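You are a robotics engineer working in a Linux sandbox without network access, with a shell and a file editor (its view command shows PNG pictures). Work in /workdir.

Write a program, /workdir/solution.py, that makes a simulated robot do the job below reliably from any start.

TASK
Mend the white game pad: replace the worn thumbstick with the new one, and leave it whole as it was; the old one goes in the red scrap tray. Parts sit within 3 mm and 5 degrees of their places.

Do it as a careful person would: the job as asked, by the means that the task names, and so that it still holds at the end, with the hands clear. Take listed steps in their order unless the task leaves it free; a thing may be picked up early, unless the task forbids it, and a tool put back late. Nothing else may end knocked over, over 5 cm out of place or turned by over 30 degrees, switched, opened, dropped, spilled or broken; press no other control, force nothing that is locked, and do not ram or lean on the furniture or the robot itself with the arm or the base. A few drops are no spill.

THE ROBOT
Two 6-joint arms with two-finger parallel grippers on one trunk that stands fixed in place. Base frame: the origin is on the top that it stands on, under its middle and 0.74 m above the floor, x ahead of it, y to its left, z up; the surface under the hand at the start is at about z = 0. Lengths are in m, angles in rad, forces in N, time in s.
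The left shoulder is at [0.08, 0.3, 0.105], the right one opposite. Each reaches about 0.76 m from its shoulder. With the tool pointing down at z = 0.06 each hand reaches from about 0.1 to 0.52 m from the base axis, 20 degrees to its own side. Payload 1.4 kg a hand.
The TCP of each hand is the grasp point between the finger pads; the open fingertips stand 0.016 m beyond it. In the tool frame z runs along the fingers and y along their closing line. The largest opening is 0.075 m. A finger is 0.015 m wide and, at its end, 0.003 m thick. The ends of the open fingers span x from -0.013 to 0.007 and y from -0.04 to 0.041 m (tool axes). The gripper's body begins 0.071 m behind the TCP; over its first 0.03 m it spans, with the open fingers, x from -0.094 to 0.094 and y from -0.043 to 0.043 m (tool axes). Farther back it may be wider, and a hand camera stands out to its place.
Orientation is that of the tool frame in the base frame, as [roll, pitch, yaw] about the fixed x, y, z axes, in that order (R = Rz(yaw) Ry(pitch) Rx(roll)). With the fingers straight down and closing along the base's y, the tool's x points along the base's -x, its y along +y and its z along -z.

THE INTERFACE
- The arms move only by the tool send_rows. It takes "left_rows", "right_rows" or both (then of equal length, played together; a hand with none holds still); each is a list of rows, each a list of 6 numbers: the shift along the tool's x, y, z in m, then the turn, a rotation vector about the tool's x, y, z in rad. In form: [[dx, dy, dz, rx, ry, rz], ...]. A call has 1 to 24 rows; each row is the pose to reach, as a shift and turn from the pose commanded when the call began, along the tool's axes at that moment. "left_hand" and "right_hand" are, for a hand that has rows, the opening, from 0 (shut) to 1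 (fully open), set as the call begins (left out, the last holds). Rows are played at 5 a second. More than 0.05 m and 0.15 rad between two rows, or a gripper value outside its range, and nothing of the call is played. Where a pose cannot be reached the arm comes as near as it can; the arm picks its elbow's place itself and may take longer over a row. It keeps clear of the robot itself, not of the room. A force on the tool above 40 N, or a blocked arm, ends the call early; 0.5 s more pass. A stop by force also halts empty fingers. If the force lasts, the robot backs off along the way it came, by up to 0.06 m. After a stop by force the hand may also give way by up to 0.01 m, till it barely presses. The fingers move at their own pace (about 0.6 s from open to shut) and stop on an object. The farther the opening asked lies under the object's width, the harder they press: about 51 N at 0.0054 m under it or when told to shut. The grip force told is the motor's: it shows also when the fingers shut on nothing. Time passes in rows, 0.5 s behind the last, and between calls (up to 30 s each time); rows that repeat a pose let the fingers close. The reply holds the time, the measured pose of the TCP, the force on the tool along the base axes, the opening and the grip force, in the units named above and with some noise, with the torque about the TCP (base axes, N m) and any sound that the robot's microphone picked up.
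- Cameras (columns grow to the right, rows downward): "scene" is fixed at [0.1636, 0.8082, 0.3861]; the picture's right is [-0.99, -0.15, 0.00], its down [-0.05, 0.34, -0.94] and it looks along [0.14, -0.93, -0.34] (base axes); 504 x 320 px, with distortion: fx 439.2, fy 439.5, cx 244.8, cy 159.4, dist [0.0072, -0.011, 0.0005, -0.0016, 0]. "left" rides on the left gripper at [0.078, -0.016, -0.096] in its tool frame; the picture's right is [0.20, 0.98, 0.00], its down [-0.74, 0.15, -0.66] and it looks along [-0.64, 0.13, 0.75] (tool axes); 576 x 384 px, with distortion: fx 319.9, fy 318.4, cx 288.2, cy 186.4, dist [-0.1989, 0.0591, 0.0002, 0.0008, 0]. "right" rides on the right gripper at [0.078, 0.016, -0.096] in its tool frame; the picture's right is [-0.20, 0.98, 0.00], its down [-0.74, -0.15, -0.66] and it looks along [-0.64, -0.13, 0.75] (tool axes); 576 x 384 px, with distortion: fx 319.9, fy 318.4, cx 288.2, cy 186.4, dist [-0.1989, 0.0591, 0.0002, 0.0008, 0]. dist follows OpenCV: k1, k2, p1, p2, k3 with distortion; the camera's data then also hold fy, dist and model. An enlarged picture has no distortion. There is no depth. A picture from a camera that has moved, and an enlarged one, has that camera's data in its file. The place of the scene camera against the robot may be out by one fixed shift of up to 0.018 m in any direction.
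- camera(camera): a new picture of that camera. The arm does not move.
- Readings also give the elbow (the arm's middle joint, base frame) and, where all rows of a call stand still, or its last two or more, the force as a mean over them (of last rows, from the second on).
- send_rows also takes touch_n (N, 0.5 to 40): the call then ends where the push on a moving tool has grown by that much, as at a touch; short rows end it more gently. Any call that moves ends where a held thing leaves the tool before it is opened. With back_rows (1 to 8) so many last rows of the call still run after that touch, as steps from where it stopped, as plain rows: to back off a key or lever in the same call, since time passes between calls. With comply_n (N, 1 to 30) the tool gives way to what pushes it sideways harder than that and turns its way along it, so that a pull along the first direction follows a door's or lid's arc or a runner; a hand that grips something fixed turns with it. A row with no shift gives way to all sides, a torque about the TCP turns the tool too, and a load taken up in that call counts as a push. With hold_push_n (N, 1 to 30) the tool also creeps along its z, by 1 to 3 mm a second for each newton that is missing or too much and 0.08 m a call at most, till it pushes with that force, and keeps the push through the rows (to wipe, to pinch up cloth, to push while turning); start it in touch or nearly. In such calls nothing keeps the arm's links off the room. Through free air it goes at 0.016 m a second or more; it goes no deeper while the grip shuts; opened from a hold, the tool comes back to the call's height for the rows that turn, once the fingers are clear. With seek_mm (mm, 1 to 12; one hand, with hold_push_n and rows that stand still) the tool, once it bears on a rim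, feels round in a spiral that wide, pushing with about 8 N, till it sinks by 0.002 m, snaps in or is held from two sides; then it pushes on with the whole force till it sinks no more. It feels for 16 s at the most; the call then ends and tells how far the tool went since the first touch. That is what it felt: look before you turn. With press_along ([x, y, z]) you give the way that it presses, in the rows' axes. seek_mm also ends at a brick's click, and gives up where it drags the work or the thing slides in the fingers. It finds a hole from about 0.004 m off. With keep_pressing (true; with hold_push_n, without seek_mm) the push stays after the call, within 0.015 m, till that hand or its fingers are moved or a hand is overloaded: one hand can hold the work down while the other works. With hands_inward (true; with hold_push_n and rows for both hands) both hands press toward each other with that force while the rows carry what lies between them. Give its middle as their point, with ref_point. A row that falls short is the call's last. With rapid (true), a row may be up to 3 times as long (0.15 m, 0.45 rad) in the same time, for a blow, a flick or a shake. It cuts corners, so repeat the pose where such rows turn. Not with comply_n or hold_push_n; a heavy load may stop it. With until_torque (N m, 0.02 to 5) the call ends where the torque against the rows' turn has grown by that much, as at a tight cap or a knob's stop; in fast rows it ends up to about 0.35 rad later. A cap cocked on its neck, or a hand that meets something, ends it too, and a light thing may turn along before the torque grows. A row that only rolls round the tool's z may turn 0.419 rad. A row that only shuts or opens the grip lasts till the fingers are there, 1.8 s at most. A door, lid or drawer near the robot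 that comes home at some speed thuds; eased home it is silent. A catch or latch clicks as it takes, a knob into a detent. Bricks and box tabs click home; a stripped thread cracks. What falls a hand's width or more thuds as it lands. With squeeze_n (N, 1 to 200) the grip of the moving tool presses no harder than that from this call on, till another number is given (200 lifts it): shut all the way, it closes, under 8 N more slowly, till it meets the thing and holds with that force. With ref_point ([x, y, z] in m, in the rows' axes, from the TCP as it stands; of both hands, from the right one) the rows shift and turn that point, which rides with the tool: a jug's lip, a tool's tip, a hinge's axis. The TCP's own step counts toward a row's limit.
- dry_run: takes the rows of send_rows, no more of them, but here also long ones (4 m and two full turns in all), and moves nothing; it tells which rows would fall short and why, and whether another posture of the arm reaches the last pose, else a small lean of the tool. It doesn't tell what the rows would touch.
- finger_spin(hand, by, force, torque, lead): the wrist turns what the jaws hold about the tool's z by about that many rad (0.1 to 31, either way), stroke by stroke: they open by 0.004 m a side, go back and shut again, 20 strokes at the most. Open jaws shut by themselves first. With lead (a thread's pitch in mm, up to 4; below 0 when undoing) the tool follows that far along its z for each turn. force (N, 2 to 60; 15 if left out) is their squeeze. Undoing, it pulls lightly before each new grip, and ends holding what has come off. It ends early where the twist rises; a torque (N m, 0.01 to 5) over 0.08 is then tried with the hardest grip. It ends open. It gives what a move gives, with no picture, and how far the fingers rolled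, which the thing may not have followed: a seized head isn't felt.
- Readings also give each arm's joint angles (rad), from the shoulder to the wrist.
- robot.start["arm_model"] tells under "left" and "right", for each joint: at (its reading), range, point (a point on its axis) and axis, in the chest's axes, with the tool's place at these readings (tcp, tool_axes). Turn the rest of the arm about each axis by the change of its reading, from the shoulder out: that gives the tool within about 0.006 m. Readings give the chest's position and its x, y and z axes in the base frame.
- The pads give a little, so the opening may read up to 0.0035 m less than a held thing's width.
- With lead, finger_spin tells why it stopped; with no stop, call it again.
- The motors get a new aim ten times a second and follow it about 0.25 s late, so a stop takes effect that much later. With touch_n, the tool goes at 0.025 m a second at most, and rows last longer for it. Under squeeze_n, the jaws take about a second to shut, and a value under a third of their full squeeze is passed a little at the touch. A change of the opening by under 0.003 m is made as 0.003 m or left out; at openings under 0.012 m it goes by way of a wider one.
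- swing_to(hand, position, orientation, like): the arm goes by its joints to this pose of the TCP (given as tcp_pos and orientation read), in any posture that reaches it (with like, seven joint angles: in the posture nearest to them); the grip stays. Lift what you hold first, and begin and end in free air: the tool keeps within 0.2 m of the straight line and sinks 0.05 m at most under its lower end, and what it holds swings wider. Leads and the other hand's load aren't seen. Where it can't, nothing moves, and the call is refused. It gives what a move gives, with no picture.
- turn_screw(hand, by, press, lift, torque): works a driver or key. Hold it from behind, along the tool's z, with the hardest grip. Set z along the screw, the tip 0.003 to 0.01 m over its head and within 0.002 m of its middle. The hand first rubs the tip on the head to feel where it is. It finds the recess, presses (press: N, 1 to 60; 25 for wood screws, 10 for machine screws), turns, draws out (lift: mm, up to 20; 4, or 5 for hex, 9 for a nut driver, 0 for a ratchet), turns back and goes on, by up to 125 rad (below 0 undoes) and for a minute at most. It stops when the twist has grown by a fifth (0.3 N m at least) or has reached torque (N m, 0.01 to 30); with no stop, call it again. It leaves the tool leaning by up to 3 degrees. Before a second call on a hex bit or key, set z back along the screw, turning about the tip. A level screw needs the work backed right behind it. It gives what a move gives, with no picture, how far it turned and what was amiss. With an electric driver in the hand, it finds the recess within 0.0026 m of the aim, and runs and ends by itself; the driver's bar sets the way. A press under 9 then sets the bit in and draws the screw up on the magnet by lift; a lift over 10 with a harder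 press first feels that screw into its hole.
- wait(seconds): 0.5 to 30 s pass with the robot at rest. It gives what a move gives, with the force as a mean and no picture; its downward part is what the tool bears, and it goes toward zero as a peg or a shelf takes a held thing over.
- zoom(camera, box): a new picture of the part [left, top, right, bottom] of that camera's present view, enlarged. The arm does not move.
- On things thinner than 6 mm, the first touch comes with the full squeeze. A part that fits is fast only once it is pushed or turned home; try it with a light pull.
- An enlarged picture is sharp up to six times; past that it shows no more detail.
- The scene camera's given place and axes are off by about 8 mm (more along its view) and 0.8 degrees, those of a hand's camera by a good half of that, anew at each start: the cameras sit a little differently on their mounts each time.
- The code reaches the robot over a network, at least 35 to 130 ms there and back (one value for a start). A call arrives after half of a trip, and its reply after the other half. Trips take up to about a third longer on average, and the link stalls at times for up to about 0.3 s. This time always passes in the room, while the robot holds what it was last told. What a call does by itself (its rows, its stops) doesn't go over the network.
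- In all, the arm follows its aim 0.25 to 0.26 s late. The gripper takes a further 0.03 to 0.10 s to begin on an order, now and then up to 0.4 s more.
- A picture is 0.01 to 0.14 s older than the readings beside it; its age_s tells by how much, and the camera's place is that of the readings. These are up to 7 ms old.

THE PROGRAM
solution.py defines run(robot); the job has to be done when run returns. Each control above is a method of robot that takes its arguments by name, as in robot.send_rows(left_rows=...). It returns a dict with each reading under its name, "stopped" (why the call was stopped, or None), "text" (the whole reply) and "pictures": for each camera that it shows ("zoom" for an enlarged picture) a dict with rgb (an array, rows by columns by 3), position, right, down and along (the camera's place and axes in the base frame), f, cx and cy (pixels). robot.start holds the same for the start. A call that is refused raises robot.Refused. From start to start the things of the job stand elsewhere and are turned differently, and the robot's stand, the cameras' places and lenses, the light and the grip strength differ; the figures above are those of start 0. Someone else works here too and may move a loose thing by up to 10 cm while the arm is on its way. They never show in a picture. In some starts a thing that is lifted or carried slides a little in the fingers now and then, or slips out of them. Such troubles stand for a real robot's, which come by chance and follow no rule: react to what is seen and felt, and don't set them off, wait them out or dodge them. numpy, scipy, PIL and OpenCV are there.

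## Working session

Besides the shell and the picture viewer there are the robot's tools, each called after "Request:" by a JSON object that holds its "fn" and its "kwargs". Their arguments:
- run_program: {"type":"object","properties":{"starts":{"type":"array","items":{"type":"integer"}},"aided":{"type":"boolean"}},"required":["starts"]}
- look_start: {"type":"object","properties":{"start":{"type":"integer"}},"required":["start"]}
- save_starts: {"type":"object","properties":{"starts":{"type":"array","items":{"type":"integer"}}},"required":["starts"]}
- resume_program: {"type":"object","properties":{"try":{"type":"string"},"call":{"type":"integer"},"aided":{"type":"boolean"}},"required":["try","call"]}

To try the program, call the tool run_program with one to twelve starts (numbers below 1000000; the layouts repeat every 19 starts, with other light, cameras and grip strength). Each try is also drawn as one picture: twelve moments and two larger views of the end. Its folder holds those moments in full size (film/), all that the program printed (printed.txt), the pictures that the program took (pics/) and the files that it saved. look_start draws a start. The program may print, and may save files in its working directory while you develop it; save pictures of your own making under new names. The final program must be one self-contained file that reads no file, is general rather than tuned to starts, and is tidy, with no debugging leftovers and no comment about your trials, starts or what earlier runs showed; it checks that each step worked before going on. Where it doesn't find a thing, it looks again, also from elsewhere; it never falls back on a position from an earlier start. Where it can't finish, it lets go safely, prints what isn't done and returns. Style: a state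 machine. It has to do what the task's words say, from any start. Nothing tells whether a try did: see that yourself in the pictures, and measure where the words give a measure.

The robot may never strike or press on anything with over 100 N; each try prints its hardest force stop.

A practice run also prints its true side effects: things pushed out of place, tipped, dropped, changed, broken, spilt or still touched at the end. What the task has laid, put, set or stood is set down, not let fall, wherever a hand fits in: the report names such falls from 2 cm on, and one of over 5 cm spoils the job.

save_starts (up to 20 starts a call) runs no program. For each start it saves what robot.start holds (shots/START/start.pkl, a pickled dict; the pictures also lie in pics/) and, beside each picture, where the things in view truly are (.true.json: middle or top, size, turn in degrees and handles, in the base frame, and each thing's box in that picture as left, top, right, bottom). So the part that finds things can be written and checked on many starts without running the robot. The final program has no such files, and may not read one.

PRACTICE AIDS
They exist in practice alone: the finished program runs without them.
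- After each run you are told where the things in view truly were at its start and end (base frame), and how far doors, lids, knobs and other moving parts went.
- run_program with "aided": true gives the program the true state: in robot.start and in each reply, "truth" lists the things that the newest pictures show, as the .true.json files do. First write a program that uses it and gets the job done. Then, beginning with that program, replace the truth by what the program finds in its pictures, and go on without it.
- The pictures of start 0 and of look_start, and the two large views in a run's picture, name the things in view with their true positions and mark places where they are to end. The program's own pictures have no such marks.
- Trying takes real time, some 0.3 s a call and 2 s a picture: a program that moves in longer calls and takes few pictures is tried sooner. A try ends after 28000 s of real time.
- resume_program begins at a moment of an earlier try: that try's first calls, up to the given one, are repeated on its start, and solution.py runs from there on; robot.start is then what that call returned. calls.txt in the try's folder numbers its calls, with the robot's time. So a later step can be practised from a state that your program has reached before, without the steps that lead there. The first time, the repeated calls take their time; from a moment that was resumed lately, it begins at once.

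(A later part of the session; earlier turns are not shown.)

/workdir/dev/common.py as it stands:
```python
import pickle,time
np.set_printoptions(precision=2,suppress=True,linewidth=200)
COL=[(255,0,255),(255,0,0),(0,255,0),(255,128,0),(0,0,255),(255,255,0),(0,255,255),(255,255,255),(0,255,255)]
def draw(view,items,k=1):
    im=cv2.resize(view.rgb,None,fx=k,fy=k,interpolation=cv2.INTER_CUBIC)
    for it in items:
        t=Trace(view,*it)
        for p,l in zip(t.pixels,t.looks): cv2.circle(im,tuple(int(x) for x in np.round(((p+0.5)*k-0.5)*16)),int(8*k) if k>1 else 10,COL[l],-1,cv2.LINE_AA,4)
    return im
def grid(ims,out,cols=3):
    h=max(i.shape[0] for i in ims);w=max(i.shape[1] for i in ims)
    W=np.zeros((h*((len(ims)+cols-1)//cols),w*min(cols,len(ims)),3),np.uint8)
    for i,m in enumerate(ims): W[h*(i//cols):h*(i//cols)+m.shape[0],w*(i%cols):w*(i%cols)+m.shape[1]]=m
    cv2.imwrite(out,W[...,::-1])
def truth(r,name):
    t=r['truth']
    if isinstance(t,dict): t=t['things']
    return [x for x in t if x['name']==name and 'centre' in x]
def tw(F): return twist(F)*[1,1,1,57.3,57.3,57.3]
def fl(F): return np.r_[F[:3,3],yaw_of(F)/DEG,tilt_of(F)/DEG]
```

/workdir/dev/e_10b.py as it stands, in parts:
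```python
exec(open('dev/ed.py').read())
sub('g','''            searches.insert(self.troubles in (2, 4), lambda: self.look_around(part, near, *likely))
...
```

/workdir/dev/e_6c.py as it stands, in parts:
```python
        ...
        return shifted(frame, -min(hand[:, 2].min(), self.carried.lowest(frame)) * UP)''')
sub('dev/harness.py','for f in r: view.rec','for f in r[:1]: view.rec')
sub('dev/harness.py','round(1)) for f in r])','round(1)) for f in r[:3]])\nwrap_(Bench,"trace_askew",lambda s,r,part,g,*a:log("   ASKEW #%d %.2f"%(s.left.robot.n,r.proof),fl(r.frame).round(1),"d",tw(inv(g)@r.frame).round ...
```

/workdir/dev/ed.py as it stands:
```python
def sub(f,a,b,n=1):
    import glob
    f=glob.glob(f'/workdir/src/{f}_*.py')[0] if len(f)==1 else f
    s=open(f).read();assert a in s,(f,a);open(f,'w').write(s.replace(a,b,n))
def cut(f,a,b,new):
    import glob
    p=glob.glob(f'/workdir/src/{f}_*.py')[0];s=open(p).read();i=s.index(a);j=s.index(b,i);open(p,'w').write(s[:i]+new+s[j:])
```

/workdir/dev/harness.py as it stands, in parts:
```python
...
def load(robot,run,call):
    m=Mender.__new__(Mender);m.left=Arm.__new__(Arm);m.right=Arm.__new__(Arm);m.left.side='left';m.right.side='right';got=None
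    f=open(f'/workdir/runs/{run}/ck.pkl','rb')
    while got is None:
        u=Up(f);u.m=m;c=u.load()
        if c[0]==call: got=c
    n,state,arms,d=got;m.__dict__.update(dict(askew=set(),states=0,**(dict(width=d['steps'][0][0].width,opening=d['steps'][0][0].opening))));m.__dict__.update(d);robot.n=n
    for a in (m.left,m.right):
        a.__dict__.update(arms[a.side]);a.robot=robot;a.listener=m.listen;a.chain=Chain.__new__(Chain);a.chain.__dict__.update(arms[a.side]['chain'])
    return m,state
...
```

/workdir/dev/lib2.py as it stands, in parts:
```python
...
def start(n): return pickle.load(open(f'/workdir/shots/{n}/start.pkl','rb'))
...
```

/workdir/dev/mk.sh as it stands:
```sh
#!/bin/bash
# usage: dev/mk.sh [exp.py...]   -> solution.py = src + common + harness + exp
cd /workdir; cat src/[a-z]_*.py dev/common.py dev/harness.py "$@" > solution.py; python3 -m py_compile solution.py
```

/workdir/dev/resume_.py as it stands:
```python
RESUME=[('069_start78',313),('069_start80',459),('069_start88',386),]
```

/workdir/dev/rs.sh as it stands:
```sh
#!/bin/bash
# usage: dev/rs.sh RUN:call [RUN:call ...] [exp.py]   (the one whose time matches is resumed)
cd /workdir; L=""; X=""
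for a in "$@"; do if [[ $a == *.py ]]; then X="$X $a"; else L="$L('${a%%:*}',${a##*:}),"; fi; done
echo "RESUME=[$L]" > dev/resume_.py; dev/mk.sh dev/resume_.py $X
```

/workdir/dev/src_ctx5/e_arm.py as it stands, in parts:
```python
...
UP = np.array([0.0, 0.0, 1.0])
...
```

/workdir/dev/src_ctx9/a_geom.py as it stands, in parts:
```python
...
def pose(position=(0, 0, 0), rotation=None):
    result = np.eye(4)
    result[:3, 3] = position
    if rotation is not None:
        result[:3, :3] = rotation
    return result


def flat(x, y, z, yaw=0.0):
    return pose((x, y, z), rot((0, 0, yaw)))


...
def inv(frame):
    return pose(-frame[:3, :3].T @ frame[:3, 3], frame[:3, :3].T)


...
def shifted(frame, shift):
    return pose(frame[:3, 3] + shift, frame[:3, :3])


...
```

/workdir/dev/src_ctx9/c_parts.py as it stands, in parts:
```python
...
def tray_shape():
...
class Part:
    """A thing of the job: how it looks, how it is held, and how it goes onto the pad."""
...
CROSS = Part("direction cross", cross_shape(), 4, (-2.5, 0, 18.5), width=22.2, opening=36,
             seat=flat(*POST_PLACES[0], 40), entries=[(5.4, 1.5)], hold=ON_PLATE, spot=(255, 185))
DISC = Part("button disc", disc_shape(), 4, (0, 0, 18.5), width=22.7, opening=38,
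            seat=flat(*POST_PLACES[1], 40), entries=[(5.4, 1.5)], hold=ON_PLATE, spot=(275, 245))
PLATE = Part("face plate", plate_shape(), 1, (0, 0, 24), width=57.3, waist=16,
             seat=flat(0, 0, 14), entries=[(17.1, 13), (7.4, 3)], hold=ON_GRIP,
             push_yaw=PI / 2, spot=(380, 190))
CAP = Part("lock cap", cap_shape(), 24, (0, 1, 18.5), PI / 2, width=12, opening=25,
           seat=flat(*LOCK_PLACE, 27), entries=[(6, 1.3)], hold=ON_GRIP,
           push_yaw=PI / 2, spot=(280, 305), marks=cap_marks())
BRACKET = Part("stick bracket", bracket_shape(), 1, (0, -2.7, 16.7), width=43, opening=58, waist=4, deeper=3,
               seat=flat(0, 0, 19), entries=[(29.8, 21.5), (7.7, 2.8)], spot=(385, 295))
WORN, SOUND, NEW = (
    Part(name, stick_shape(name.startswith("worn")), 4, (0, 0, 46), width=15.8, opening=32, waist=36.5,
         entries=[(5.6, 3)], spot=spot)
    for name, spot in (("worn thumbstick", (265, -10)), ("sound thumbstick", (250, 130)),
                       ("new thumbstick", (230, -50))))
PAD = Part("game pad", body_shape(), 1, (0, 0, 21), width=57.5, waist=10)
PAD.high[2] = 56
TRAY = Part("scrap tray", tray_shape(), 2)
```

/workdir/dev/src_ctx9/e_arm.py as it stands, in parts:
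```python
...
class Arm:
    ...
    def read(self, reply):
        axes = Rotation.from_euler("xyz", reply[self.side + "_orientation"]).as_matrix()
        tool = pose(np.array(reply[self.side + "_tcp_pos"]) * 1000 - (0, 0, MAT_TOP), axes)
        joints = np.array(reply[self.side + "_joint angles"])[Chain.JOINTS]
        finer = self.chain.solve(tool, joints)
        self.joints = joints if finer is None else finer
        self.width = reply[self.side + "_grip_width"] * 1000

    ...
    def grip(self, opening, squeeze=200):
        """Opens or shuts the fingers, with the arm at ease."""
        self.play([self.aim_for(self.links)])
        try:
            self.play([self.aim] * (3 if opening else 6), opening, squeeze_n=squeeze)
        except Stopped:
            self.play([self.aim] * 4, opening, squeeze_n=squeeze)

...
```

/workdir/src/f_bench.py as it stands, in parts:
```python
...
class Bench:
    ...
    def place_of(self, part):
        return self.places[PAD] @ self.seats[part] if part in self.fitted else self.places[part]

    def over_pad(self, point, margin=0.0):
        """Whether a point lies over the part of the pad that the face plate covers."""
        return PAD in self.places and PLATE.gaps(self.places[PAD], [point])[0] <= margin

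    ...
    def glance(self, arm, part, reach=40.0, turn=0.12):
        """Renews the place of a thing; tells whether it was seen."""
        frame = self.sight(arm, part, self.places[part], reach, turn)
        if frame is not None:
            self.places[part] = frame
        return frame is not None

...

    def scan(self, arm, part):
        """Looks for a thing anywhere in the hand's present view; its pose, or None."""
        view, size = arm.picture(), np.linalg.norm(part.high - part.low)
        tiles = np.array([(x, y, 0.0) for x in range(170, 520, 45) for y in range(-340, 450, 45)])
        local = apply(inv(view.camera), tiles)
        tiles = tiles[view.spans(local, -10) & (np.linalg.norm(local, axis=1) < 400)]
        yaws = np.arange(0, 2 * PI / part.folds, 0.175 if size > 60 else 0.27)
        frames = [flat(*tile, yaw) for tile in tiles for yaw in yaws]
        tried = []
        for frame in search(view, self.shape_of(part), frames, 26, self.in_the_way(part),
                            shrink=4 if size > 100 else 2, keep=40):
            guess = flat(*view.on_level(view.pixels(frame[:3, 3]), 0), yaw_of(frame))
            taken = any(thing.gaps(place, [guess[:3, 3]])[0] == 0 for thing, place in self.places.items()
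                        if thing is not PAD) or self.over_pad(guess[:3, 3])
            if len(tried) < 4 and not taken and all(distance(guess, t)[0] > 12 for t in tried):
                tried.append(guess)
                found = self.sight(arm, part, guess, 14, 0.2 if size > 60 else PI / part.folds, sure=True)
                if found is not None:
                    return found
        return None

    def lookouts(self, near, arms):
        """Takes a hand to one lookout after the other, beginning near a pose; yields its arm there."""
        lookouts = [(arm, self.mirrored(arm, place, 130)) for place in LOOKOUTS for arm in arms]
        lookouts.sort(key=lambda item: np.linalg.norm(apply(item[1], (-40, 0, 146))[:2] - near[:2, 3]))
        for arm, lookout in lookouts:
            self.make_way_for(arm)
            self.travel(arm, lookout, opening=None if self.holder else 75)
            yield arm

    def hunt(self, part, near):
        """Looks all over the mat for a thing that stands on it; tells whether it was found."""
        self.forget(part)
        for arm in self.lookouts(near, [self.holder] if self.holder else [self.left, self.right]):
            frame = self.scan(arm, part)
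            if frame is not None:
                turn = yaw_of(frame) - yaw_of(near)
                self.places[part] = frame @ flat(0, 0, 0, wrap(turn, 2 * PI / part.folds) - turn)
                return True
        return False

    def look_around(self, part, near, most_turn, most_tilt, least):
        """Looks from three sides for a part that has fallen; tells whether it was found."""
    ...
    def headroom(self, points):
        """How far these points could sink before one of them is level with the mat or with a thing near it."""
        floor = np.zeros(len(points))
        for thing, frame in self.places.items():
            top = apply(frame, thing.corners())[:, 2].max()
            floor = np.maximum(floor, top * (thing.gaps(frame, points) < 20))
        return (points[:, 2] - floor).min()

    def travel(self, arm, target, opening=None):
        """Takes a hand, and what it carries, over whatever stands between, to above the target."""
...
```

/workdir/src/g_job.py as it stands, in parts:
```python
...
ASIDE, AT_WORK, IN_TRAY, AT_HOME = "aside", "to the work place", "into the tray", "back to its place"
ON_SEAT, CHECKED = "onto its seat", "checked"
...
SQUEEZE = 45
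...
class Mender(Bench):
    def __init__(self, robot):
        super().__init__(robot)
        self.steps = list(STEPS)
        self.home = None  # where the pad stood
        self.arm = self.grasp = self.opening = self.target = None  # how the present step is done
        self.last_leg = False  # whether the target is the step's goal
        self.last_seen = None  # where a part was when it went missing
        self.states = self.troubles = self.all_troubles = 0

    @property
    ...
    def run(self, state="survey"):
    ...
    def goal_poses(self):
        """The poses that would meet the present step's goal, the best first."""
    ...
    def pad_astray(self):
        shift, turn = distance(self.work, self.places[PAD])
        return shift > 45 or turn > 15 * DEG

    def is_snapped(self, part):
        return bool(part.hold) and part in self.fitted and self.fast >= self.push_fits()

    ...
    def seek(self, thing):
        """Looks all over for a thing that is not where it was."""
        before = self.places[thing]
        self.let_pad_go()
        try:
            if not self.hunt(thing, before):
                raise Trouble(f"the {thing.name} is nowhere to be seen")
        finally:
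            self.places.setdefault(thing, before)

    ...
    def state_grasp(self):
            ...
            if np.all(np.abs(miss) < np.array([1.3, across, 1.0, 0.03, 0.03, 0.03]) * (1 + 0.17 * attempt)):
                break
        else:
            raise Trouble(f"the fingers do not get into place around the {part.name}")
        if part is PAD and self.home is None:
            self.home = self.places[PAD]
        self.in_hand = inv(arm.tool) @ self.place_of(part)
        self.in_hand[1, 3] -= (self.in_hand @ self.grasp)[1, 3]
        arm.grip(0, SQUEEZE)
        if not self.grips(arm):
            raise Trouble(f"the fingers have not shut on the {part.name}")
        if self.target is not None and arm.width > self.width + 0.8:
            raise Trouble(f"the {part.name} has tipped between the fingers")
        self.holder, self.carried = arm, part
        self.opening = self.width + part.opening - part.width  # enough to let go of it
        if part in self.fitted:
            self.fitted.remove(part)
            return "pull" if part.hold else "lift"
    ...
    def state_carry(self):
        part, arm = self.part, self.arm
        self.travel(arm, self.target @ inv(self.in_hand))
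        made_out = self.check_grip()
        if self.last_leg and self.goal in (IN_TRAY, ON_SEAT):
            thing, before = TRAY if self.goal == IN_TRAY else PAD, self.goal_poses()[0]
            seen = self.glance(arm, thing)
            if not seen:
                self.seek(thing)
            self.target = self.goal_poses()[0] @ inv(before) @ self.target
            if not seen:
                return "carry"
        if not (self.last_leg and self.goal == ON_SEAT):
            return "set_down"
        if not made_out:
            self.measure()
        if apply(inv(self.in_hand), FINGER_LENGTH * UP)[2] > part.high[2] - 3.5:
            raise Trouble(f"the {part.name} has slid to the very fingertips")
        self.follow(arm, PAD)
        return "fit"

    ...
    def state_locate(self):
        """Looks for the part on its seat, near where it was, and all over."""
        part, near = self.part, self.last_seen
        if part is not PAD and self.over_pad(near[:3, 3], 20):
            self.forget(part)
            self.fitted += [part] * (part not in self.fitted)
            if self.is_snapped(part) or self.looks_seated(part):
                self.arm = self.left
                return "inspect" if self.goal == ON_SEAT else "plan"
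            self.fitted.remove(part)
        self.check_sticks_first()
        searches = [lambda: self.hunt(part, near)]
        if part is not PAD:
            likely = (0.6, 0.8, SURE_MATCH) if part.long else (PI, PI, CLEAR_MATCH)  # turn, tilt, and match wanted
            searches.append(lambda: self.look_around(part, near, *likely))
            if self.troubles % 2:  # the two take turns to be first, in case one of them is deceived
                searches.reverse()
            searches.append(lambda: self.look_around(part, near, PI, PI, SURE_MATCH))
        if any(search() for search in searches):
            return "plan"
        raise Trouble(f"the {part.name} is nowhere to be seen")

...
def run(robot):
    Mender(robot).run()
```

```bash
cd /workdir && python3 dev/lg.py 071_start80 0 500 -v | cut -c1-200 | head -70
```

```text
071_start80
resumed ('069_start80', 459)
[459] GRASP t=768
land [0. -0.1 0.2 0. 0.2 -0.] lead [-9. 23. 15. -24. -22. -16.]
#461 l cross 0.02 len 100 d [-0.4 0.1 -0.2 0. 0.1 0.]
#462 l cross 0.29 len 41 d [29.1 -24.9 7.9 -0.3 -2.9 2.9]
PRINT Trouble in state 'grasp': the direction cross is not where it was
[462] RECOVER t=772
grip (52,) w 52.0
[465] TAKE_STOCK t=778
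#467 l disc 0.88 len 100 d [-1.9 0.3 -1.2 -0.2 -0. 0.2]
[467] LOCATE t=781
#469 l pad 0.63 len 69 d [-0.2 2.3 2.8 0. -0.2 -0.2]
PORE #470 0.60 [254.4 139.5 48.1 -27.9 126.6] 0.59 [247.1 146.9 61.6 -3.8 127.2] 0.59 [255.2 135.1 43.9 13.2 120.1]
PORE #471 0.54 [247.9 143.1 50.6 -28.1 126.1] 0.53 [248.2 147.8 55.2 -8.8 128.8] 0.48 [252.2 142. 45.4 -34.1 126.1]
PORE #471 0.55 [246.8 143.3 51.8 -24.9 126.1] 0.54 [248.6 143.2 50. -31.3 126.1] 0.53 [247. 147.4 56.2 -1.5 128.8]
ASKEW #471 0.55 [246.8 143.3 51.8 -24.9 126.1] d [6.7 -4.8 4.2 -0. 0.5 3.4]
PORE #472 0.53 [244.3 151.2 60.4 12.6 128.5] 0.52 [239.9 151.8 65.3 18. 128.6] 0.51 [246.4 144.2 51.6 -9.3 126.]
PORE #472 0.56 [242.8 151.9 62.3 13.5 128.6] 0.52 [244.3 151.8 60.7 13.8 128.5] 0.52 [245.6 148.7 57.2 4.8 128.5]
ASKEW #472 0.56 [242.8 151.9 62.3 13.5 128.6] d [3.8 -2.5 4.7 4.3 -6.1 2.3]
PORE #473 0.53 [248.3 146.3 51.5 16.5 128.3] 0.51 [242.9 141.4 51. 1.8 125.6] 0.51 [242.9 144. 53.5 6.8 125.7]
PORE #473 0.52 [252.3 141.2 43.6 16.9 128.3] 0.52 [241.8 152.3 62.4 10. 128.3] 0.52 [246.8 146. 52.8 16.6 128.3]
ASKEW #473 0.53 [248.3 146.3 51.5 16.5 128.3] d [11.8 -6.7 6.8 -5.4 -6.5 0.3]
#475 l pad 0.71 len 90 d [0.2 0.2 0.9 0. 0. -0.1]
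PORE #476 0.50 [266.4 241.9 8.7 -80.9 113.7] 0.48 [261.5 235.3 6.2 -80.4 52.7] 0.45 [323.7 186.5 36.9 -30.3 99.8]
PORE #477 0.31 [274.1 243.4 1.5 -75. 112.1] 0.30 [263.4 232.6 22.6 -75.6 117.3] 0.29 [270.7 237.9 8.3 -108.8 121.1]
PORE #477 0.30 [266. 235.2 18. -71.9 116.5] 0.29 [267.7 236.9 14.6 -71.8 114.4] 0.29 [270.7 238. 8.9 -100.9 120.2]
ASKEW #477 0.31 [271.6 240.6 6.5 -75. 112.1] d [5.5 1.6 -1. -1. -1.3 6.3]
PORE #478 0.33 [268.2 230.8 3.9 -77.9 56.8] 0.33 [260.3 227. 18. -87.4 51.9] 0.31 [264. 230.3 11.4 -87.1 50.7]
PORE #478 0.35 [270.1 235.5 0.5 -85.6 53.] 0.34 [259.9 227.3 18. -81.9 52.] 0.31 [267.5 230.3 5.1 -78. 56.6]
ASKEW #478 0.35 [267.7 232.9 5.5 -85.6 53.] d [3.3 5.7 0.7 2.4 -2.3 -6.9]
PORE #479 0.39 [334.6 187.1 29.3 -33. 89.8] 0.36 [330.8 185.9 33.8 -30.8 96.2] 0.36 [342.8 191.1 21. -31.1 101.9]
PORE #479 0.60 [356. 196.1 6.5 -35.5 91.2] 0.57 [354.2 195.4 8.4 -34.7 91.2] 0.46 [350. 193.7 13.4 -33.7 94.3]
ASKEW #479 0.60 [351.4 194.4 11.5 -35.5 91.2] d [-16.1 -25.3 -23.9 -6.1 6.2 -7.]
#482 l pad 0.74 len 50 d [0.3 -1.7 -0.6 -0. 0.1 -0.1]
PORE #483 0.71 [305.8 139.5 14.2 -53.6 64.1] 0.71 [300.6 132.7 19.3 -15.7 118.] 0.60 [302.3 141.3 13.3 -79.8 63.9]
PORE #484 0.65 [309.4 134.4 9.7 -57.6 64.1] 0.60 [306.3 143.7 21.4 -60.6 62.4] 0.55 [305.2 145.3 22.7 -49.9 62.3]
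PORE #484 0.65 [309.4 134.4 9.7 -57.6 64.1] 0.60 [306.2 144.2 22. -60.5 62.4] 0.55 [307.2 140.7 17.6 -61. 62.1]
ASKEW #484 0.65 [309.2 134.9 10.4 -57.6 64.1] d [6.5 -2.2 0. 0. -0.1 -4.]
PORE #485 0.71 [305.6 127.1 15.5 -21.2 117.7] 0.59 [303.1 135.6 26. -19.9 117.7] 0.59 [301.5 138.2 28.4 -9.8 117.7]
ASKEW #485 0.71 [305.6 127.1 15.5 -21.2 117.7] d [8.2 1.6 0.3 0.3 -0.1 -5.5]
PORE #486 0.58 [310.3 133.6 10. -74.3 62.4] 0.53 [307.5 142.9 21.5 -74. 62.4] 0.52 [308.4 140.7 18.9 -74.3 62.4]
PORE #486 0.71 [310.1 133.9 10.2 -61.9 62.4] 0.55 [307.4 143.1 21.7 -68. 62.4] 0.54 [310.4 138.1 17.1 -69.3 62.2]
ASKEW #486 0.71 [310.1 133.9 10.2 -61.9 62.4] d [10.1 5.1 0.1 -1.1 -1.1 18.]
[486] PLAN ('direction cross', 'onto its seat') t=910 real=1113
[486] PLAN_PINCH t=910
PRINT Trouble in state 'plan_pinch': the fingers cannot get at the direction cross
[486] RECOVER t=910
grip (75.2,) w 75.2
[489] LOCATE t=971
#491 l pad 0.64 len 89 d [-1.7 -0.7 -3.5 -0.1 0.2 0.2]
#492 l cross 0.07 len 100 d [1. -0.6 10.4 0. 1.9 4.]
OFF direction cross [inf inf inf]
#495 l cross 0.70 len 59 d [1.9 -2.2 -1.4 0.1 0. -8.1]
[495] PLAN ('direction cross', 'onto its seat') t=979 real=1139
way left [346. 196. 0. -36. 0.] -> [287. 114. 40. -35. 0.] True
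[495] FIND t=979
#497 l cross 0.75 len 100 d [-0.1 2.4 -0.9 -0. 0.1 -0.]
[497] GRASP t=985
land [1.5 -0.1 -0.1 -0.1 -0. 0.] lead [-9. 27. 14. -23. -19. -16.]
#499 l cross 0.65 len 100 d [-0.4 -0.2 1.4 0.3 -0.3 0.3]
land [1.1 -0.1 1.1 -0.3 0.2 0.1] lead [-10. 28. 11. -21. -22. -16.]
```

```bash
cd /workdir && cat > dev/e_10c.py <<'EOF'
exec(open('dev/ed.py').read())
sub('g','''            searches.append(lambda: self.look_around(part, near, *likely))
            if self.troubles % 2:  # the two take turns to be first, in case one of them is deceived
                searches.reverse()
''','''            searches.append(lambda: self.look_around(part, near, *likely))
            # What was handled has most likely fallen nearby; the searches take turns, in case one is deceived.
            if (self.handled or self.over_pad(near[:3, 3], 20)) == (self.troubles not in (2, 4)):
                searches.reverse()
''')
sub('g','''        self.last_seen = None  # where a part was when it went missing
''','''        self.last_seen = None  # where a part was when it went missing
        self.handled = False  # whether the fingers have shut on the part since it was found
''')
sub('g','''        before = self.places[thing]
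        self.travel(arm, self.place_of(part) @ self.grasp, opening=self.opening)''','''        before, self.handled = self.places[thing], False
        self.travel(arm, self.place_of(part) @ self.grasp, opening=self.opening)''')
sub('g','''        arm.grip(0, SQUEEZE)
''','''        self.handled = True
        arm.grip(0, SQUEEZE)
''')
sub('g','''                return "inspect" if self.goal == ON_SEAT else "plan"
''','''                return "inspect" if self.goal == ON_SEAT and (self.is_snapped(part) or not self.pad_astray()) else "plan"
''')
sub('g','''            thing, before = TRAY if self.goal == IN_TRAY else PAD, self.goal_poses()[0]
            seen = self.glance(arm, thing)
            if not seen:
                self.seek(thing)
            self.target = self.goal_poses()[0] @ inv(before) @ self.target
            if not seen:
                return "carry"
''','''            thing, before = TRAY if self.goal == IN_TRAY else PAD, self.goal_poses()[0]
            seen = self.glance(arm, thing)
            if not seen and not self.peer_at(thing):
                self.seek(thing)
            self.target = self.goal_poses()[0] @ inv(before) @ self.target
            if thing is PAD and self.pad_astray():
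                return "unload"
            if not seen:
                self.troubles += 1
                return "carry"
''')
sub('f','''    def scan(self, arm, part):''','''    def peer_at(self, thing):
        """Looks for a thing past the carried part, from one side and from the other; tells whether it was seen."""
        arm, over = self.holder, shifted(self.holder.tool, 15 * UP)
        for aside in (60, -60):
            self.travel(arm, over @ pose((0, aside, 0)))
            if self.glance(arm, thing):
                return True
        return False

    def scan(self, arm, part):''')
sub('f','opening=None if self.holder else 75)','opening=None if arm is self.holder else 75)')
sub('f','self.lookouts(near, [self.holder] if self.holder else [self.left, self.right])','self.lookouts(near, [self.left, self.right])')
sub('f','''        floor = np.zeros(len(points))
''','''        missing = THINGS - {*self.places, *self.fitted, self.carried}  # these could be anywhere
        floor = np.full(len(points), max((thing.high[2] for thing in missing), default=0.0))
''')
sub('c','''TRAY = Part("scrap tray", tray_shape(), 2)
''','''TRAY = Part("scrap tray", tray_shape(), 2)
THINGS = {CROSS, DISC, PLATE, CAP, BRACKET, WORN, SOUND, NEW, PAD, TRAY}
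''')
sub('dev/harness.py','dict(askew=set(),states=0,','dict(askew=set(),states=0,handled=False,')
EOF
python3 dev/e_10c.py && awk 'length>120{print FILENAME": "FNR}' src/*.py; cat src/e_arm.py
```

```text
src/g_job.py: 569
# --------------------------------------------------------------------------
# The arms.  Their joints are springs with dry friction, and their readings
# are off by some degrees: moves are planned in joint space with the friction
# allowed for, and every sighting of a thing lying flat corrects the readings.
# The world is the base frame, lifted to the top of the mat.
# --------------------------------------------------------------------------
MAT_TOP = 6.0
STIFFNESS = np.array([80, 80, 80, 10, 10, 10]) * 1000.0  # N mm / rad
FRICTION = np.array([9.5, 25, 19, 24, 18, 16]) / 1000  # lag of a moving link behind its aim, rad
PLAY = np.array([3, 2, 1, 3, 2.5, 1.2]) / 1000  # a motor leads its link by up to this
PLAY_RATE = np.array([0.75, 0.08, 0.05, 0.12, 0.15, 0.09])
RUN_UP = np.array([8, -20, -25, 26, 16, 16]) / 1000  # moves every joint, but the tool only upwards
STRAY = 8.0  # however the joints are off, the TCP truly lies about so near to where it is read
SHOULDER = np.eye(6)[1]  # this joint alone moves a hand near the mat almost plumb


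class Trouble(Exception):
    """Something did not go as planned; the message says what."""


class Stopped(Trouble):
    """The robot ended a move early."""


class Chain:
    """Forward and inverse kinematics of one arm."""

    JOINTS = [0, 1, 3, 4, 5, 6]

    def __init__(self, model, chest):
        origin = np.array(chest) * 1000 - (0, 0, MAT_TOP)
        self.rest = np.array(model["at"])[self.JOINTS]
        self.low, self.high = np.array(model["range"])[self.JOINTS].T
        self.points = np.array(model["point"])[self.JOINTS] * 1000 + origin
        self.axes = unit(np.array(model["axis"])[self.JOINTS])
        axes = Rotation.from_matrix(np.array(model["tool_axes"]).T).as_matrix()
        self.tool = pose(np.array(model["tcp"]) * 1000 + origin, axes)

    def motion(self, joints):
        """The tool's pose, and its shift and turn (base axes) for each joint."""
        frame, axes, points = np.eye(4), np.empty((6, 3)), np.empty((6, 3))
        for i, (axis, point) in enumerate(zip(self.axes, self.points)):
            axes[i], points[i] = frame[:3, :3] @ axis, apply(frame, point)
            turn = rot(axis * (joints[i] - self.rest[i]))
            frame = frame @ pose(point - turn @ point, turn)
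        frame = frame @ self.tool
        return frame, np.vstack([np.cross(axes, frame[:3, 3] - points).T, axes.T])

    def forward(self, joints):
        return self.motion(joints)[0]

    def solve(self, target, joints):
        """Joint angles for a pose, found from those given; None if there are none."""
        scale = np.array([1, 1, 1, 200, 200, 200])
        for _ in range(40):
            frame, slopes = self.motion(joints)
            error = scale * np.r_[target[:3, 3] - frame[:3, 3], rotvec(target[:3, :3] @ frame[:3, :3].T)]
            if np.abs(error).max() < 0.01:
                return joints
            slopes = slopes * scale[:, None]
            step = np.linalg.solve(slopes.T @ slopes + 4 * np.eye(6), slopes.T @ error)
            joints = joints + step * min(1, 0.4 / np.abs(step).max())
        return None

    def seed(self, target):
        """The resting posture, turned towards a pose."""
        joints = self.rest.copy()
        way = target[:2, 3] - self.points[0, :2]
        joints[0] = np.arctan2(way[1], way[0]) * self.axes[0, 2]
        frame, slopes = self.motion(joints)
        joints[5] += yaw_of(target @ inv(frame)) * np.sign(slopes[5, 5])
        return joints

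    def margin(self, joints):
        return min((joints - self.low).min(), (self.high - joints).min())


class Arm:
    """One arm with its gripper and camera."""

    def __init__(self, robot, side, listener):
        self.robot, self.side, self.listener = robot, side, listener
        self.chain = Chain(robot.start["arm_model"][side], robot.start["chest position"])
        self.read(robot.start)
        self.aim = self.joints.copy()  # joint angles of the pose last commanded
        self.aim_known = False
        self.sag, self.friction = np.zeros(6), FRICTION  # a sliding joint's aim less its reading: sag +- friction
        self.bias = np.zeros(6)  # true less read joint angles, here
        self.doubt = np.diag(np.full(6, 0.04 ** 2))  # covariance of the bias
        picture = robot.start["pictures"][side]
        self.lens = {key: picture[key] for key in ("f", "cx", "cy", "dist")}
        self.lens["size"] = np.array(picture["rgb"].shape[1::-1], float)
        axes = Rotation.from_matrix(np.c_[picture["right"], picture["down"], picture["along"]])
        camera = pose(np.array(picture["position"]) * 1000 - (0, 0, MAT_TOP), axes.as_matrix())
        self.mount = inv(self.chain.forward(self.joints)) @ camera
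        self.calibrated = False

    def read(self, reply):
        axes = Rotation.from_euler("xyz", reply[self.side + "_orientation"]).as_matrix()
        tool = pose(np.array(reply[self.side + "_tcp_pos"]) * 1000 - (0, 0, MAT_TOP), axes)
        joints = np.array(reply[self.side + "_joint angles"])[Chain.JOINTS]
        finer = self.chain.solve(tool, joints)
        self.joints = joints if finer is None else finer
        self.width = reply[self.side + "_grip_width"] * 1000

    def call(self, control, **arguments):
        """Makes the robot move, and takes in its reply."""
        try:
            reply = control(**arguments)
        except self.robot.Refused as refusal:
            raise Trouble(f"a move of the {self.side} arm was refused: {refusal}")
        before, lines = self.joints, reply["text"].splitlines()
        self.read(reply)
        self.listener(reply)
        way = np.abs(self.joints - before)
        growth = 0.0015 + 0.15 * np.minimum(way, 0.1) + 0.1 * way[1:4].max() ** 0.5 * min(way.max(), 0.1)
        self.doubt = self.doubt + spread(*growth)
        excess = np.sqrt(np.maximum(np.diag(self.doubt) / 0.04 ** 2, 1))
        self.doubt = self.doubt / np.outer(excess, excess)
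        reason = reply["stopped"] or next((line for line in lines if "out of reach" in line), None)
        if reason:
            self.halt(reply)
            raise Stopped(f"the {self.side} arm was stopped: {reason}")

    def halt(self, reply):
        """After a stop the aim lies about where the arm is."""
        self.read(reply)
        self.aim, self.aim_known = self.joints.copy(), False

    @property
    def links(self):
        """The best guess of the true joint angles."""
        return self.joints + self.bias - np.clip(PLAY_RATE * (self.aim - self.joints), -PLAY, PLAY)

    @property
    def tool(self):
        return self.chain.forward(self.links)

    def joints_for(self, target, margin=0.05):
        """True joint angles for a pose, or None if it is out of reach."""
        links = self.chain.solve(target, self.chain.seed(target))
        return links if links is not None and self.chain.margin(links - self.bias) > margin else None

    def reaches(self, target, margin=0.07):
        return self.joints_for(shifted(target, 8 * UP), margin) is not None

    def nearly(self, target):
        """True joint angles for a pose, the tool leaning outwards as far as it must to get there."""
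        axis = np.cross(unit(np.r_[target[:2, 3] - self.chain.points[0, :2], 0]), UP)
        for margin, lean in itertools.product((0.05, 0.0), np.arange(0, 26, 2) * DEG):
            links = self.joints_for(pose(target[:3, 3], rot(axis * lean) @ target[:3, :3]), margin)
            if links is not None:
                return links
        raise Trouble(f"the {self.side} arm cannot reach {np.round(target[:3, 3])}")

    # ---- moving ----

    def play(self, aims, opening=None, **options):
        """Sends joint aims as rows, with more rows between them where a step is too long."""
        joints = [self.aim]
        for after in np.clip(aims, self.chain.low + 0.015, self.chain.high - 0.015):
            shift, turn = distance(self.chain.forward(joints[-1]), self.chain.forward(after))
            joints += list(np.linspace(joints[-1], after, int(max(shift / 45, turn / 0.135)) + 2)[1:])
        if opening is not None:
            options[self.side + "_hand"] = float(np.clip(opening / 75, 0, 1))
        for first in range(1, len(joints), 24):
            start, batch = inv(self.chain.forward(self.aim)), joints[first:first + 24]
            rows = np.array([twist(start @ self.chain.forward(j)) for j in batch]) / (1000, 1000, 1000, 1, 1, 1)
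            self.call(self.robot.send_rows, **{self.side + "_rows": rows.round(7).tolist()}, **options)
            self.aim = batch[-1]

    def aim_for(self, links, ways=0.0):
        """The aim that brings the links to these angles, each joint sliding its way (+1, -1, or 0 at ease)."""
        return links - self.bias + self.sag + ways * self.friction

    def follow(self, path, opening=None):
        """Takes the links along a list of true joint angles; gives each joint's last stretch in one direction."""
        before, stretch, aims = self.links, np.zeros(6), []
        for links in path:
            step = np.where(np.abs(links - before) > 0.0008, links - before, 0)
            turning = (step != 0) & (step * stretch <= 0)
            stretch = np.where(turning, step, stretch + step)
            if turning.any():
                aims.append(self.aim_for(before, np.sign(stretch) * np.where(turning, 0.7, 1)))
            before = before + step
            aims.append(self.aim_for(before, np.sign(stretch)))
        self.play(aims + aims[-1:], opening)
        return stretch

    def adapt(self, links, ways, gain):
        """Learns the lead that joints need when they slide these ways, from where they have stopped."""
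        step = gain * np.clip(links - self.links, -0.015, 0.015) * np.abs(ways) / 2
        self.sag = (self.sag + step).clip(-0.025, 0.025)
        self.friction = (self.friction + ways * step).clip(0.4 * FRICTION, 1.8 * FRICTION)

    def route(self, *targets, step=25.0):
        """True joint angles along straight lines from here through these poses."""
        path = []
        for start, target in zip((self.tool,) + targets, targets):
            shift, turn = distance(start, target)
            count = int(max(shift / step, turn / 0.11)) + 1
            path += [self.nearly(between(start, target, (i + 1) / count)) for i in range(count)]
        return path

    def go(self, *targets, step=25.0, opening=None):
        """Goes straight from pose to pose, slowing down at the end; does not stay much too low."""
        path = [self.links] + self.route(*targets, step=step)
        path = path[1:-1] + [path[-1] + rest * (path[-2] - path[-1]) for rest in (0.4, 0.1, 0)]
        for _ in range(3):
            rising = self.follow(path, opening) * np.sign(RUN_UP) > 0.008
            self.adapt(path[-1], rising * np.sign(RUN_UP), 0.6)
            if self.tool[2, 3] > targets[-1][2, 3] - 4:
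                break
            path = path[-1:]

    def land(self, links, run_up=1.0, lead_in=None):
        """Comes down to these angles with all joints sliding the same way as ever."""
        before, ways = self.links, -np.sign(RUN_UP)
        path = lead_in or [before + run_up * RUN_UP]
        self.follow(path + [links + rest * run_up * RUN_UP for rest in (1, 0.5, 0.2, 0.05, 0)])
        self.adapt(links, ways, 0.45)
        # A joint that was past its goal, and still is, may have stuck in the run-up.
        stuck = np.minimum((before - links) * ways, (self.links - links) * ways) > 0.003
        self.adapt(links, -ways * stuck, 0.6)

    def dipped(self, links, drop):
        """These joint angles, with the shoulder alone turned so that the tool is that much lower."""
        return links - SHOULDER * drop / self.chain.motion(links)[1][2, 1]

    def dip(self, drop):
        """Sinks (or rises) by the shoulder alone; friction keeps the other joints where they are."""
        links, aims = self.links, []
        for share in np.r_[np.linspace(0, 1, int(abs(drop) / 3) + 2), 1]:
            aims.append(np.where(SHOULDER, self.aim_for(self.dipped(links, share * drop), np.sign(drop)), self.aim))
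        self.play(aims)

    def creep_up(self, way):
        """Rises by the shoulder alone, step by step, so as not to overshoot."""
        height = self.tool[2, 3] + way
        for _ in range(12):
            short = height - self.tool[2, 3]
            if short > 1.5:
                self.play([self.dipped(self.aim, -share * short) for share in (0.35, 0.7, 1, 1)])

    def touch_down(self, dips=4):
        """Sinks until something bears the hand or its load."""
        for _ in range(dips):
            height = self.tool[2, 3]
            self.dip(8)
            if height - self.tool[2, 3] < 5:
                return self.strain(self.links, (-2, 0, 0))
        raise Trouble(f"the {self.side} hand finds nothing to bear on")

    def resync(self):
        """In free air: commands the present pose outright, so that the aim is known again."""
        aim = self.aim_for(self.links)
        target = self.chain.forward(aim)
        try:
            self.call(self.robot.swing_to, hand=self.side, position=((target[:3, 3] + MAT_TOP * UP) / 1000).tolist(),
                      orientation=Rotation.from_matrix(target[:3, :3]).as_euler("xyz").tolist(),
                      like=np.insert(aim, 2, 0).tolist())
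        except Trouble:
            return  # too near the other arm for a swing; the aim is nearly right as it is
        self.aim, self.aim_known = aim, True

    def grip(self, opening, squeeze=200):
        """Opens or shuts the fingers, with the arm at ease."""
        self.play([self.aim_for(self.links)])
        try:
            self.play([self.aim] * (3 if opening else 6), opening, squeeze_n=squeeze)
        except Stopped:
            self.play([self.aim] * 4, opening, squeeze_n=squeeze)

    def strain(self, links, forces):
        """Makes the tool, held at these angles, pull upwards (or push) with one force after another."""
        give = self.chain.motion(links)[1][2] / STIFFNESS
        aims = []
        for force in forces:
            # The other joints get a little less, so that their friction holds them when the part gives.
            shares = np.where(SHOULDER, force, np.sign(force) * max(abs(force) - 3, 0))
            aims.append(self.aim_for(links, -np.sign(force) * SHOULDER) + shares * give)
        self.play(aims)

    # ---- seeing ----

    def cover(self):
        bodies = [(np.array(body) + (0, self.width / 2, 0)) * (1, side, 1)
                  for body in FINGER_BODIES for side in (-1, 1)]
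        return [ConvexHull(apply(inv(self.mount), body)) for body in bodies]

    def picture(self, points=None, most=5.0):
        """An undistorted picture, enlarged as far as these world points allow."""
        self.rein_in()
        lens, size = self.lens, self.lens["size"]
        box = np.r_[0, 0, size]
        if points is not None:
            local = apply(inv(self.tool @ self.mount), points)
            plane = (local[:, :2] / np.maximum(local[:, 2:], 20)).clip(-1.2, 1.2)
            square = np.minimum(np.sum(plane ** 2, 1, keepdims=True), 1.8)
            plane *= 1 + lens["dist"][0] * square + lens["dist"][1] * square ** 2
            pixels = (plane * lens["f"] + (lens["cx"], lens["cy"])).clip(0, size)
            half = np.clip((np.ptp(pixels, axis=0) / size).max(), 1 / most, 1) * size / 2
            middle = ((pixels.min(0) + pixels.max(0)) / 2).clip(half, size - half)
            box = np.r_[middle - half, middle + half]
        reply = self.robot.zoom(camera=self.side, box=box.tolist())
        self.listener(reply)
        return View(reply["pictures"]["zoom"], self.tool @ self.mount, self.cover())

    def calibrate(self):
        """Finds the camera's true place on the hand from the open fingertips; tells whether it has."""
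        tips = [(x, y, z) for x, z in ((12, 22), (-28, -10), (12, 0)) for y in (-50, 50)]
        view = self.picture(apply(self.tool, tips))
        view.camera, view.cover = self.mount, ()
        shape, covariance = fingertip_shape(75), spread(7, 7, 7, 0.006, 0.006, 0.006)
        depths = [pose(depth * self.mount[:3, 2]) for depth in np.arange(-21, 22, 1.5)]
        starts = search(view, shape, depths, 15, shrink=2, keep=4)
        fit = best(refine(view, shape, start, np.eye(4), covariance) for start in starts)
        if fit.score > 0.65:
            self.mount, self.calibrated = inv(fit.frame) @ self.mount, True
        return self.calibrated

    def rein_in(self):
        """Keeps the bias, and the doubt about it, to what shifts the TCP by no more than is likely."""
        slopes = self.chain.motion(self.joints)[1][:3]
        variances, ways = np.linalg.eigh(slopes @ self.doubt @ slopes.T)
        slopes = ways.T @ slopes
        gain = self.doubt @ slopes.T * np.maximum(variances - STRAY ** 2, 0) / variances ** 2
        shift = slopes @ self.bias
        self.bias = self.bias - gain @ (shift - shift.clip(-1.5 * STRAY, 1.5 * STRAY))
        self.doubt = self.doubt - gain @ slopes @ self.doubt

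    def sway(self, frame):
        """How a thing seems to move, in its own frame, with an error in each joint's bias."""
        tool, slopes = self.chain.motion(self.links)
        shift = slopes[:3] + np.cross(slopes[3:].T, frame[:3, 3] - tool[:3, 3]).T
        return -np.vstack([frame[:3, :3].T @ shift, frame[:3, :3].T @ slopes[3:]])

    def expect(self, frame, play, turn):
        """Covariance of the seeming pose of a thing on the mat whose place is known to play and turn."""
        sway, axes = self.sway(frame), np.kron(np.eye(2), frame[:3, :3])
        return sway @ self.doubt @ sway.T + axes.T @ spread(play, play, 0.2, 0.002, 0.002, turn) @ axes

    def learn(self, fit, guess, covariance):
        """Corrects the bias from the fit of a thing on the mat, and gives that thing's pose."""
        seen = inv(self.tool) @ fit.frame
        gain = self.doubt @ self.sway(guess).T @ np.linalg.inv(covariance)
        self.bias = self.bias + gain @ twist(inv(guess) @ fit.frame)
        self.doubt = self.doubt - gain @ (covariance - fit.covariance) @ gain.T
        return self.tool @ seen
```

```bash
cd /workdir && cat > dev/e_10d.py <<'EOF'
exec(open('dev/ed.py').read())
sub('g','''                return "inspect" if self.goal == ON_SEAT and (self.is_snapped(part) or not self.pad_astray()) else "plan"
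''','''                workable = self.is_snapped(part) or not self.pad_astray()
                return "inspect" if self.goal == ON_SEAT and workable else "plan"
''')
sub('g','''                self.troubles += 1
                return "carry"
''','''                self.troubles += 1  # so as not to go to and fro for ever
                return "carry"
''')
EOF
python3 dev/e_10d.py && cat > dev/x_stop3.py <<'EOF'
def main(m,state):
    m.steps=m.steps[:1]
    Mender.state_finish=lambda s:None
    if 600<m.left.robot.start['time']<660 and m.left.robot.n!=386:
        D=flat(-10,-75,0)
        m.places[PAD]=D@m.places[PAD];m.target=D@m.target;m.work=flat(0,-50,0)@m.work
    m.run(state)
EOF
grep -h "CARRY ('face plate', 'onto" runs/069_start8[1-7]/log.txt
```

```text
[429] CARRY ('face plate', 'onto its seat') t=715 real=1215
[395] CARRY ('face plate', 'onto its seat') t=652 real=1121
[438] CARRY ('face plate', 'onto its seat') t=705 real=1212
[403] CARRY ('face plate', 'onto its seat') t=664 real=1093
[427] CARRY ('face plate', 'onto its seat') t=749 real=1219
[375] CARRY ('face plate', 'onto its seat') t=648 real=1101
[419] CARRY ('face plate', 'onto its seat') t=764 real=1365
```

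```bash
cd /workdir && cat > dev/x_stop3.py <<'EOF'
def main(m,state):
    m.steps=m.steps[:1]
    Mender.state_finish=lambda s:None
    m.run(state)
EOF
cat > dev/x_moved.py <<'EOF'
def main(m,state):
    m.steps=m.steps[:1]
    Mender.state_finish=lambda s:None
    D=pose((-10,-80,0))
    m.places[PAD]=D@m.places[PAD];m.target=D@m.target;m.work=pose((0,-50,0))@m.work
    m.run(state)
EOF
dev/rs.sh 069_start78:313 069_start80:459 069_start88:386 dev/x_stop3.py
```

```text
(no output)
```

Request:
{"fn": "resume_program", "kwargs": {"try": "069_start88", "call": 386}}

```text
start 88: the program ran to its end; ended at 730 s after 54 calls; force stops 0; side effects: none; picture: runs/073_start88/film.png
truly, at the start (base frame, m): game pad body middle [0.369, 0.054, 0.029], turned -74.0 degrees; thumbstick middle [0.225, -0.045, 0.027], turned -90.0 degrees; thumbstick middle [0.391, 0.034, 0.041], turned -74.0 degrees; face plate middle [0.39, 0.06, 0.033], turned -74.0 degrees; direction cross middle [0.385, 0.112, 0.051], turned -74.0 degrees; button disc middle [0.413, 0.014, 0.052], turned -74.0 degrees; worn thumbstick middle [0.377, 0.084, 0.041], turned -74.0 degrees; red scrap tray top [0.305, -0.14, 0.01], turned -90.0 degrees; red scrap tray middle [0.305, -0.14, 0.019], turned -90.0 degrees; beige work mat middle [0.305, 0.115, 0.003], turned -90.0 degrees; blue usb plug middle [0.461, 0.6, 0.006], turned -180.0 degrees; blue usb plug middle [0.499, 0.6, 0.006], turned 180.0 degrees; yellow network plug middle [0.274, 0.598, 0.007], turned 180.0 degrees; game pad leaflet middle [0.631, 0.018, 0.133], turned -77.0 degrees; yellow network plug middle [0.236, 0.598, 0.007], turned -180.0 degrees; green audio plug middle [0.199, 0.598, 0.006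], turned 180.0 degrees
truly, at the end (base frame, m): game pad body middle [0.316, 0.057, 0.029], turned -41.0 degrees; thumbstick middle [0.306, 0.086, 0.041], turned -40.0 degrees; thumbstick middle [0.346, 0.052, 0.041], turned -40.0 degrees; stick bracket middle [0.33, 0.072, 0.029], turned -40.0 degrees; lock cap middle [0.336, 0.08, 0.038], turned -43.0 degrees; face plate middle [0.331, 0.074, 0.033], turned -41.0 degrees; direction cross middle [0.26, 0.191, 0.011], turned -40.0 degrees; button disc middle [0.28, 0.247, 0.011], turned -40.0 degrees; worn thumbstick middle [0.307, -0.14, 0.031], turned -4.0 degrees; red scrap tray top [0.305, -0.14, 0.01], turned -90.0 degrees; beige work mat middle [0.305, 0.115, 0.003], turned -90.0 degrees; red scrap tray middle [0.305, -0.14, 0.019], turned -90.0 degrees; game pad leaflet middle [0.631, 0.018, 0.133], turned -77.0 degrees
Done: face plate onto its seat
```

Request:
{"fn": "resume_program", "kwargs": {"try": "069_start80", "call": 459}}

```text
start 80: the program ran to its end; ended at 854 s after 59 calls; force stops 0; side effects: none; picture: runs/074_start80/film.png
truly, at the start (base frame, m): game pad body middle [0.404, 0.133, 0.029], turned -43.0 degrees; thumbstick middle [0.275, -0.145, 0.027], turned -90.0 degrees; thumbstick middle [0.433, 0.127, 0.041], turned -43.0 degrees; stick bracket middle [0.417, 0.148, 0.029], turned -43.0 degrees; face plate middle [0.419, 0.15, 0.033], turned -43.0 degrees; direction cross middle [0.387, 0.191, 0.051], turned -43.0 degrees; button disc middle [0.463, 0.122, 0.052], turned -43.0 degrees; worn thumbstick middle [0.395, 0.162, 0.041], turned -43.0 degrees; red scrap tray top [0.355, -0.24, 0.01], turned -90.0 degrees; red scrap tray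 middle [0.355, -0.24, 0.019], turned -90.0 degrees; black video plug middle [0.399, 0.5, 0.006], turned 180.0 degrees; black video plug middle [0.361, 0.5, 0.006], turned -180.0 degrees; white usb plug middle [0.436, 0.5, 0.006], turned -180.0 degrees; yellow network plug middle [0.324, 0.498, 0.007], turned 180.0 degrees; white usb plug middle [0.474, 0.5, 0.006], turned 180.0 degrees; blue usb plug middle [0.511, 0.5, 0.006], turned -180.0 degrees
truly, at the end (base frame, m): game pad body middle [0.322, 0.062, 0.029], turned -36.0 degrees; thumbstick middle [0.311, 0.09, 0.041], turned -36.0 degrees; thumbstick middle [0.353, 0.059, 0.041], turned -37.0 degrees; stick bracket middle [0.335, 0.078, 0.029], turned -36.0 degrees; face plate middle [0.336, 0.08, 0.033], turned -36.0 degrees; direction cross middle [0.3, 0.117, 0.051], turned -36.0 degrees; button disc middle [0.283, 0.249, 0.011], turned -35.0 degrees; worn thumbstick middle [0.351, -0.237, 0.031], turned -93.0 degrees; red scrap tray top [0.355, -0.24, 0.01], turned -90.0 degrees; beige work mat middle [0.355, 0.015, 0.003], turned -90.0 degrees; red scrap tray middle [0.355, -0.24, 0.019], turned -90.0 degrees; game pad leaflet middle [0.659, -0.053, 0.133], turned -85.0 degrees; yellow network plug middle [0.286, 0.498, 0.007], turned -180.0 degrees; yellow network plug middle [0.324, 0.498, 0.007], turned 180.0 degrees; green audio plug middle [0.249, 0.498, 0.006], turned 180.0 degrees; green audio plug middle [0.211, 0.498, 0.006], turned -180.0 degrees
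Trouble in state 'grasp': the direction cross is not where it was
Done: direction cross onto its seat
```

```bash
cd /workdir && dev/rs.sh 069_start88:386 dev/x_moved.py
```

```text
(no output)
```

Request:
{"fn": "resume_program", "kwargs": {"try": "069_start88", "call": 386}}

```text
start 88: the program ran to its end; ended at 837 s after 101 calls; force stops 0; side effects: none; picture: runs/075_start88/film.png
truly, at the start (base frame, m): game pad body middle [0.369, 0.054, 0.029], turned -74.0 degrees; thumbstick middle [0.225, -0.045, 0.027], turned -90.0 degrees; thumbstick middle [0.391, 0.034, 0.041], turned -74.0 degrees; face plate middle [0.39, 0.06, 0.033], turned -74.0 degrees; direction cross middle [0.385, 0.112, 0.051], turned -74.0 degrees; button disc middle [0.413, 0.014, 0.052], turned -74.0 degrees; worn thumbstick middle [0.377, 0.084, 0.041], turned -74.0 degrees; red scrap tray top [0.305, -0.14, 0.01], turned -90.0 degrees; red scrap tray middle [0.305, -0.14, 0.019], turned -90.0 degrees; beige work mat middle [0.305, 0.115, 0.003], turned -90.0 degrees; blue usb plug middle [0.461, 0.6, 0.006], turned -180.0 degrees; blue usb plug middle [0.499, 0.6, 0.006], turned 180.0 degrees; yellow network plug middle [0.274, 0.598, 0.007], turned 180.0 degrees; game pad leaflet middle [0.631, 0.018, 0.133], turned -77.0 degrees; yellow network plug middle [0.236, 0.598, 0.007], turned -180.0 degrees; green audio plug middle [0.199, 0.598, 0.006], turned 180.0 degrees
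truly, at the end (base frame, m): game pad body middle [0.318, 0.0, 0.029], turned -39.0 degrees; thumbstick middle [0.308, 0.029, 0.041], turned -39.0 degrees; thumbstick middle [0.348, -0.004, 0.041], turned -39.0 degrees; stick bracket middle [0.331, 0.016, 0.029], turned -39.0 degrees; lock cap middle [0.338, 0.024, 0.038], turned -41.0 degrees; face plate middle [0.333, 0.018, 0.033], turned -39.0 degrees; direction cross middle [0.26, 0.191, 0.011], turned -40.0 degrees; button disc middle [0.28, 0.247, 0.011], turned -40.0 degrees; worn thumbstick middle [0.307, -0.14, 0.031], turned -4.0 degrees; red scrap tray top [0.305, -0.14, 0.01], turned -90.0 degrees; beige work mat middle [0.305, 0.115, 0.003], turned -90.0 degrees; red scrap tray middle [0.305, -0.14, 0.019], turned -90.0 degrees; game pad leaflet middle [0.631, 0.018, 0.133], turned -77.0 degrees
Done: game pad to the work place
Done: face plate onto its seat
```

```bash
cd /workdir && for r in 073_start88 074_start80 075_start88; do python3 dev/lg.py $r 0 2000 | cut -c1-1200; done
```

```text
073_start88
 c386 (#390 pad 0.35) c392 f396 <OFF face plate [0.3 0.3 0.7]> p420 <call 434 send_rows ['heard: snap'] None> <OFF face plate [0.3 -0.3 0.3]> landx8
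[440] None None: 
074_start80
 g459 (#461 cross 0.05) (#462 cross 0.24) <PRINT Trouble in state 'grasp': the direction cross is not where it was> RECOVER462 landx1
[470] direction cross onto its seat: g472 c478 f483 <OFF direction cross [0.3 0.1 0.8]> p502 <call 512 send_rows ['heard: snap'] None> <OFF direction cross [0.3 -0.1 1.]> landx9
[518] None None: 
075_start88
 c386 (#390 pad 0.31) (#392 pad 0.15) (#394 pad 0.16) c398 
[408] face plate onto its seat: 
[408] game pad to the work place: g412 c418 landx2
[429] face plate onto its seat: g432 c438 f443 <OFF face plate [0.2 0.2 0.5]> p468 <call 481 send_rows ['heard: snap'] None> <OFF face plate [0.2 -0.4 0.3]> landx11
[487] None None: 
```

```bash
cd /workdir && dev/mk.sh && rm -rf dev/src_ctx9a && cp -r src dev/src_ctx9a
```

```text
(no output)
```

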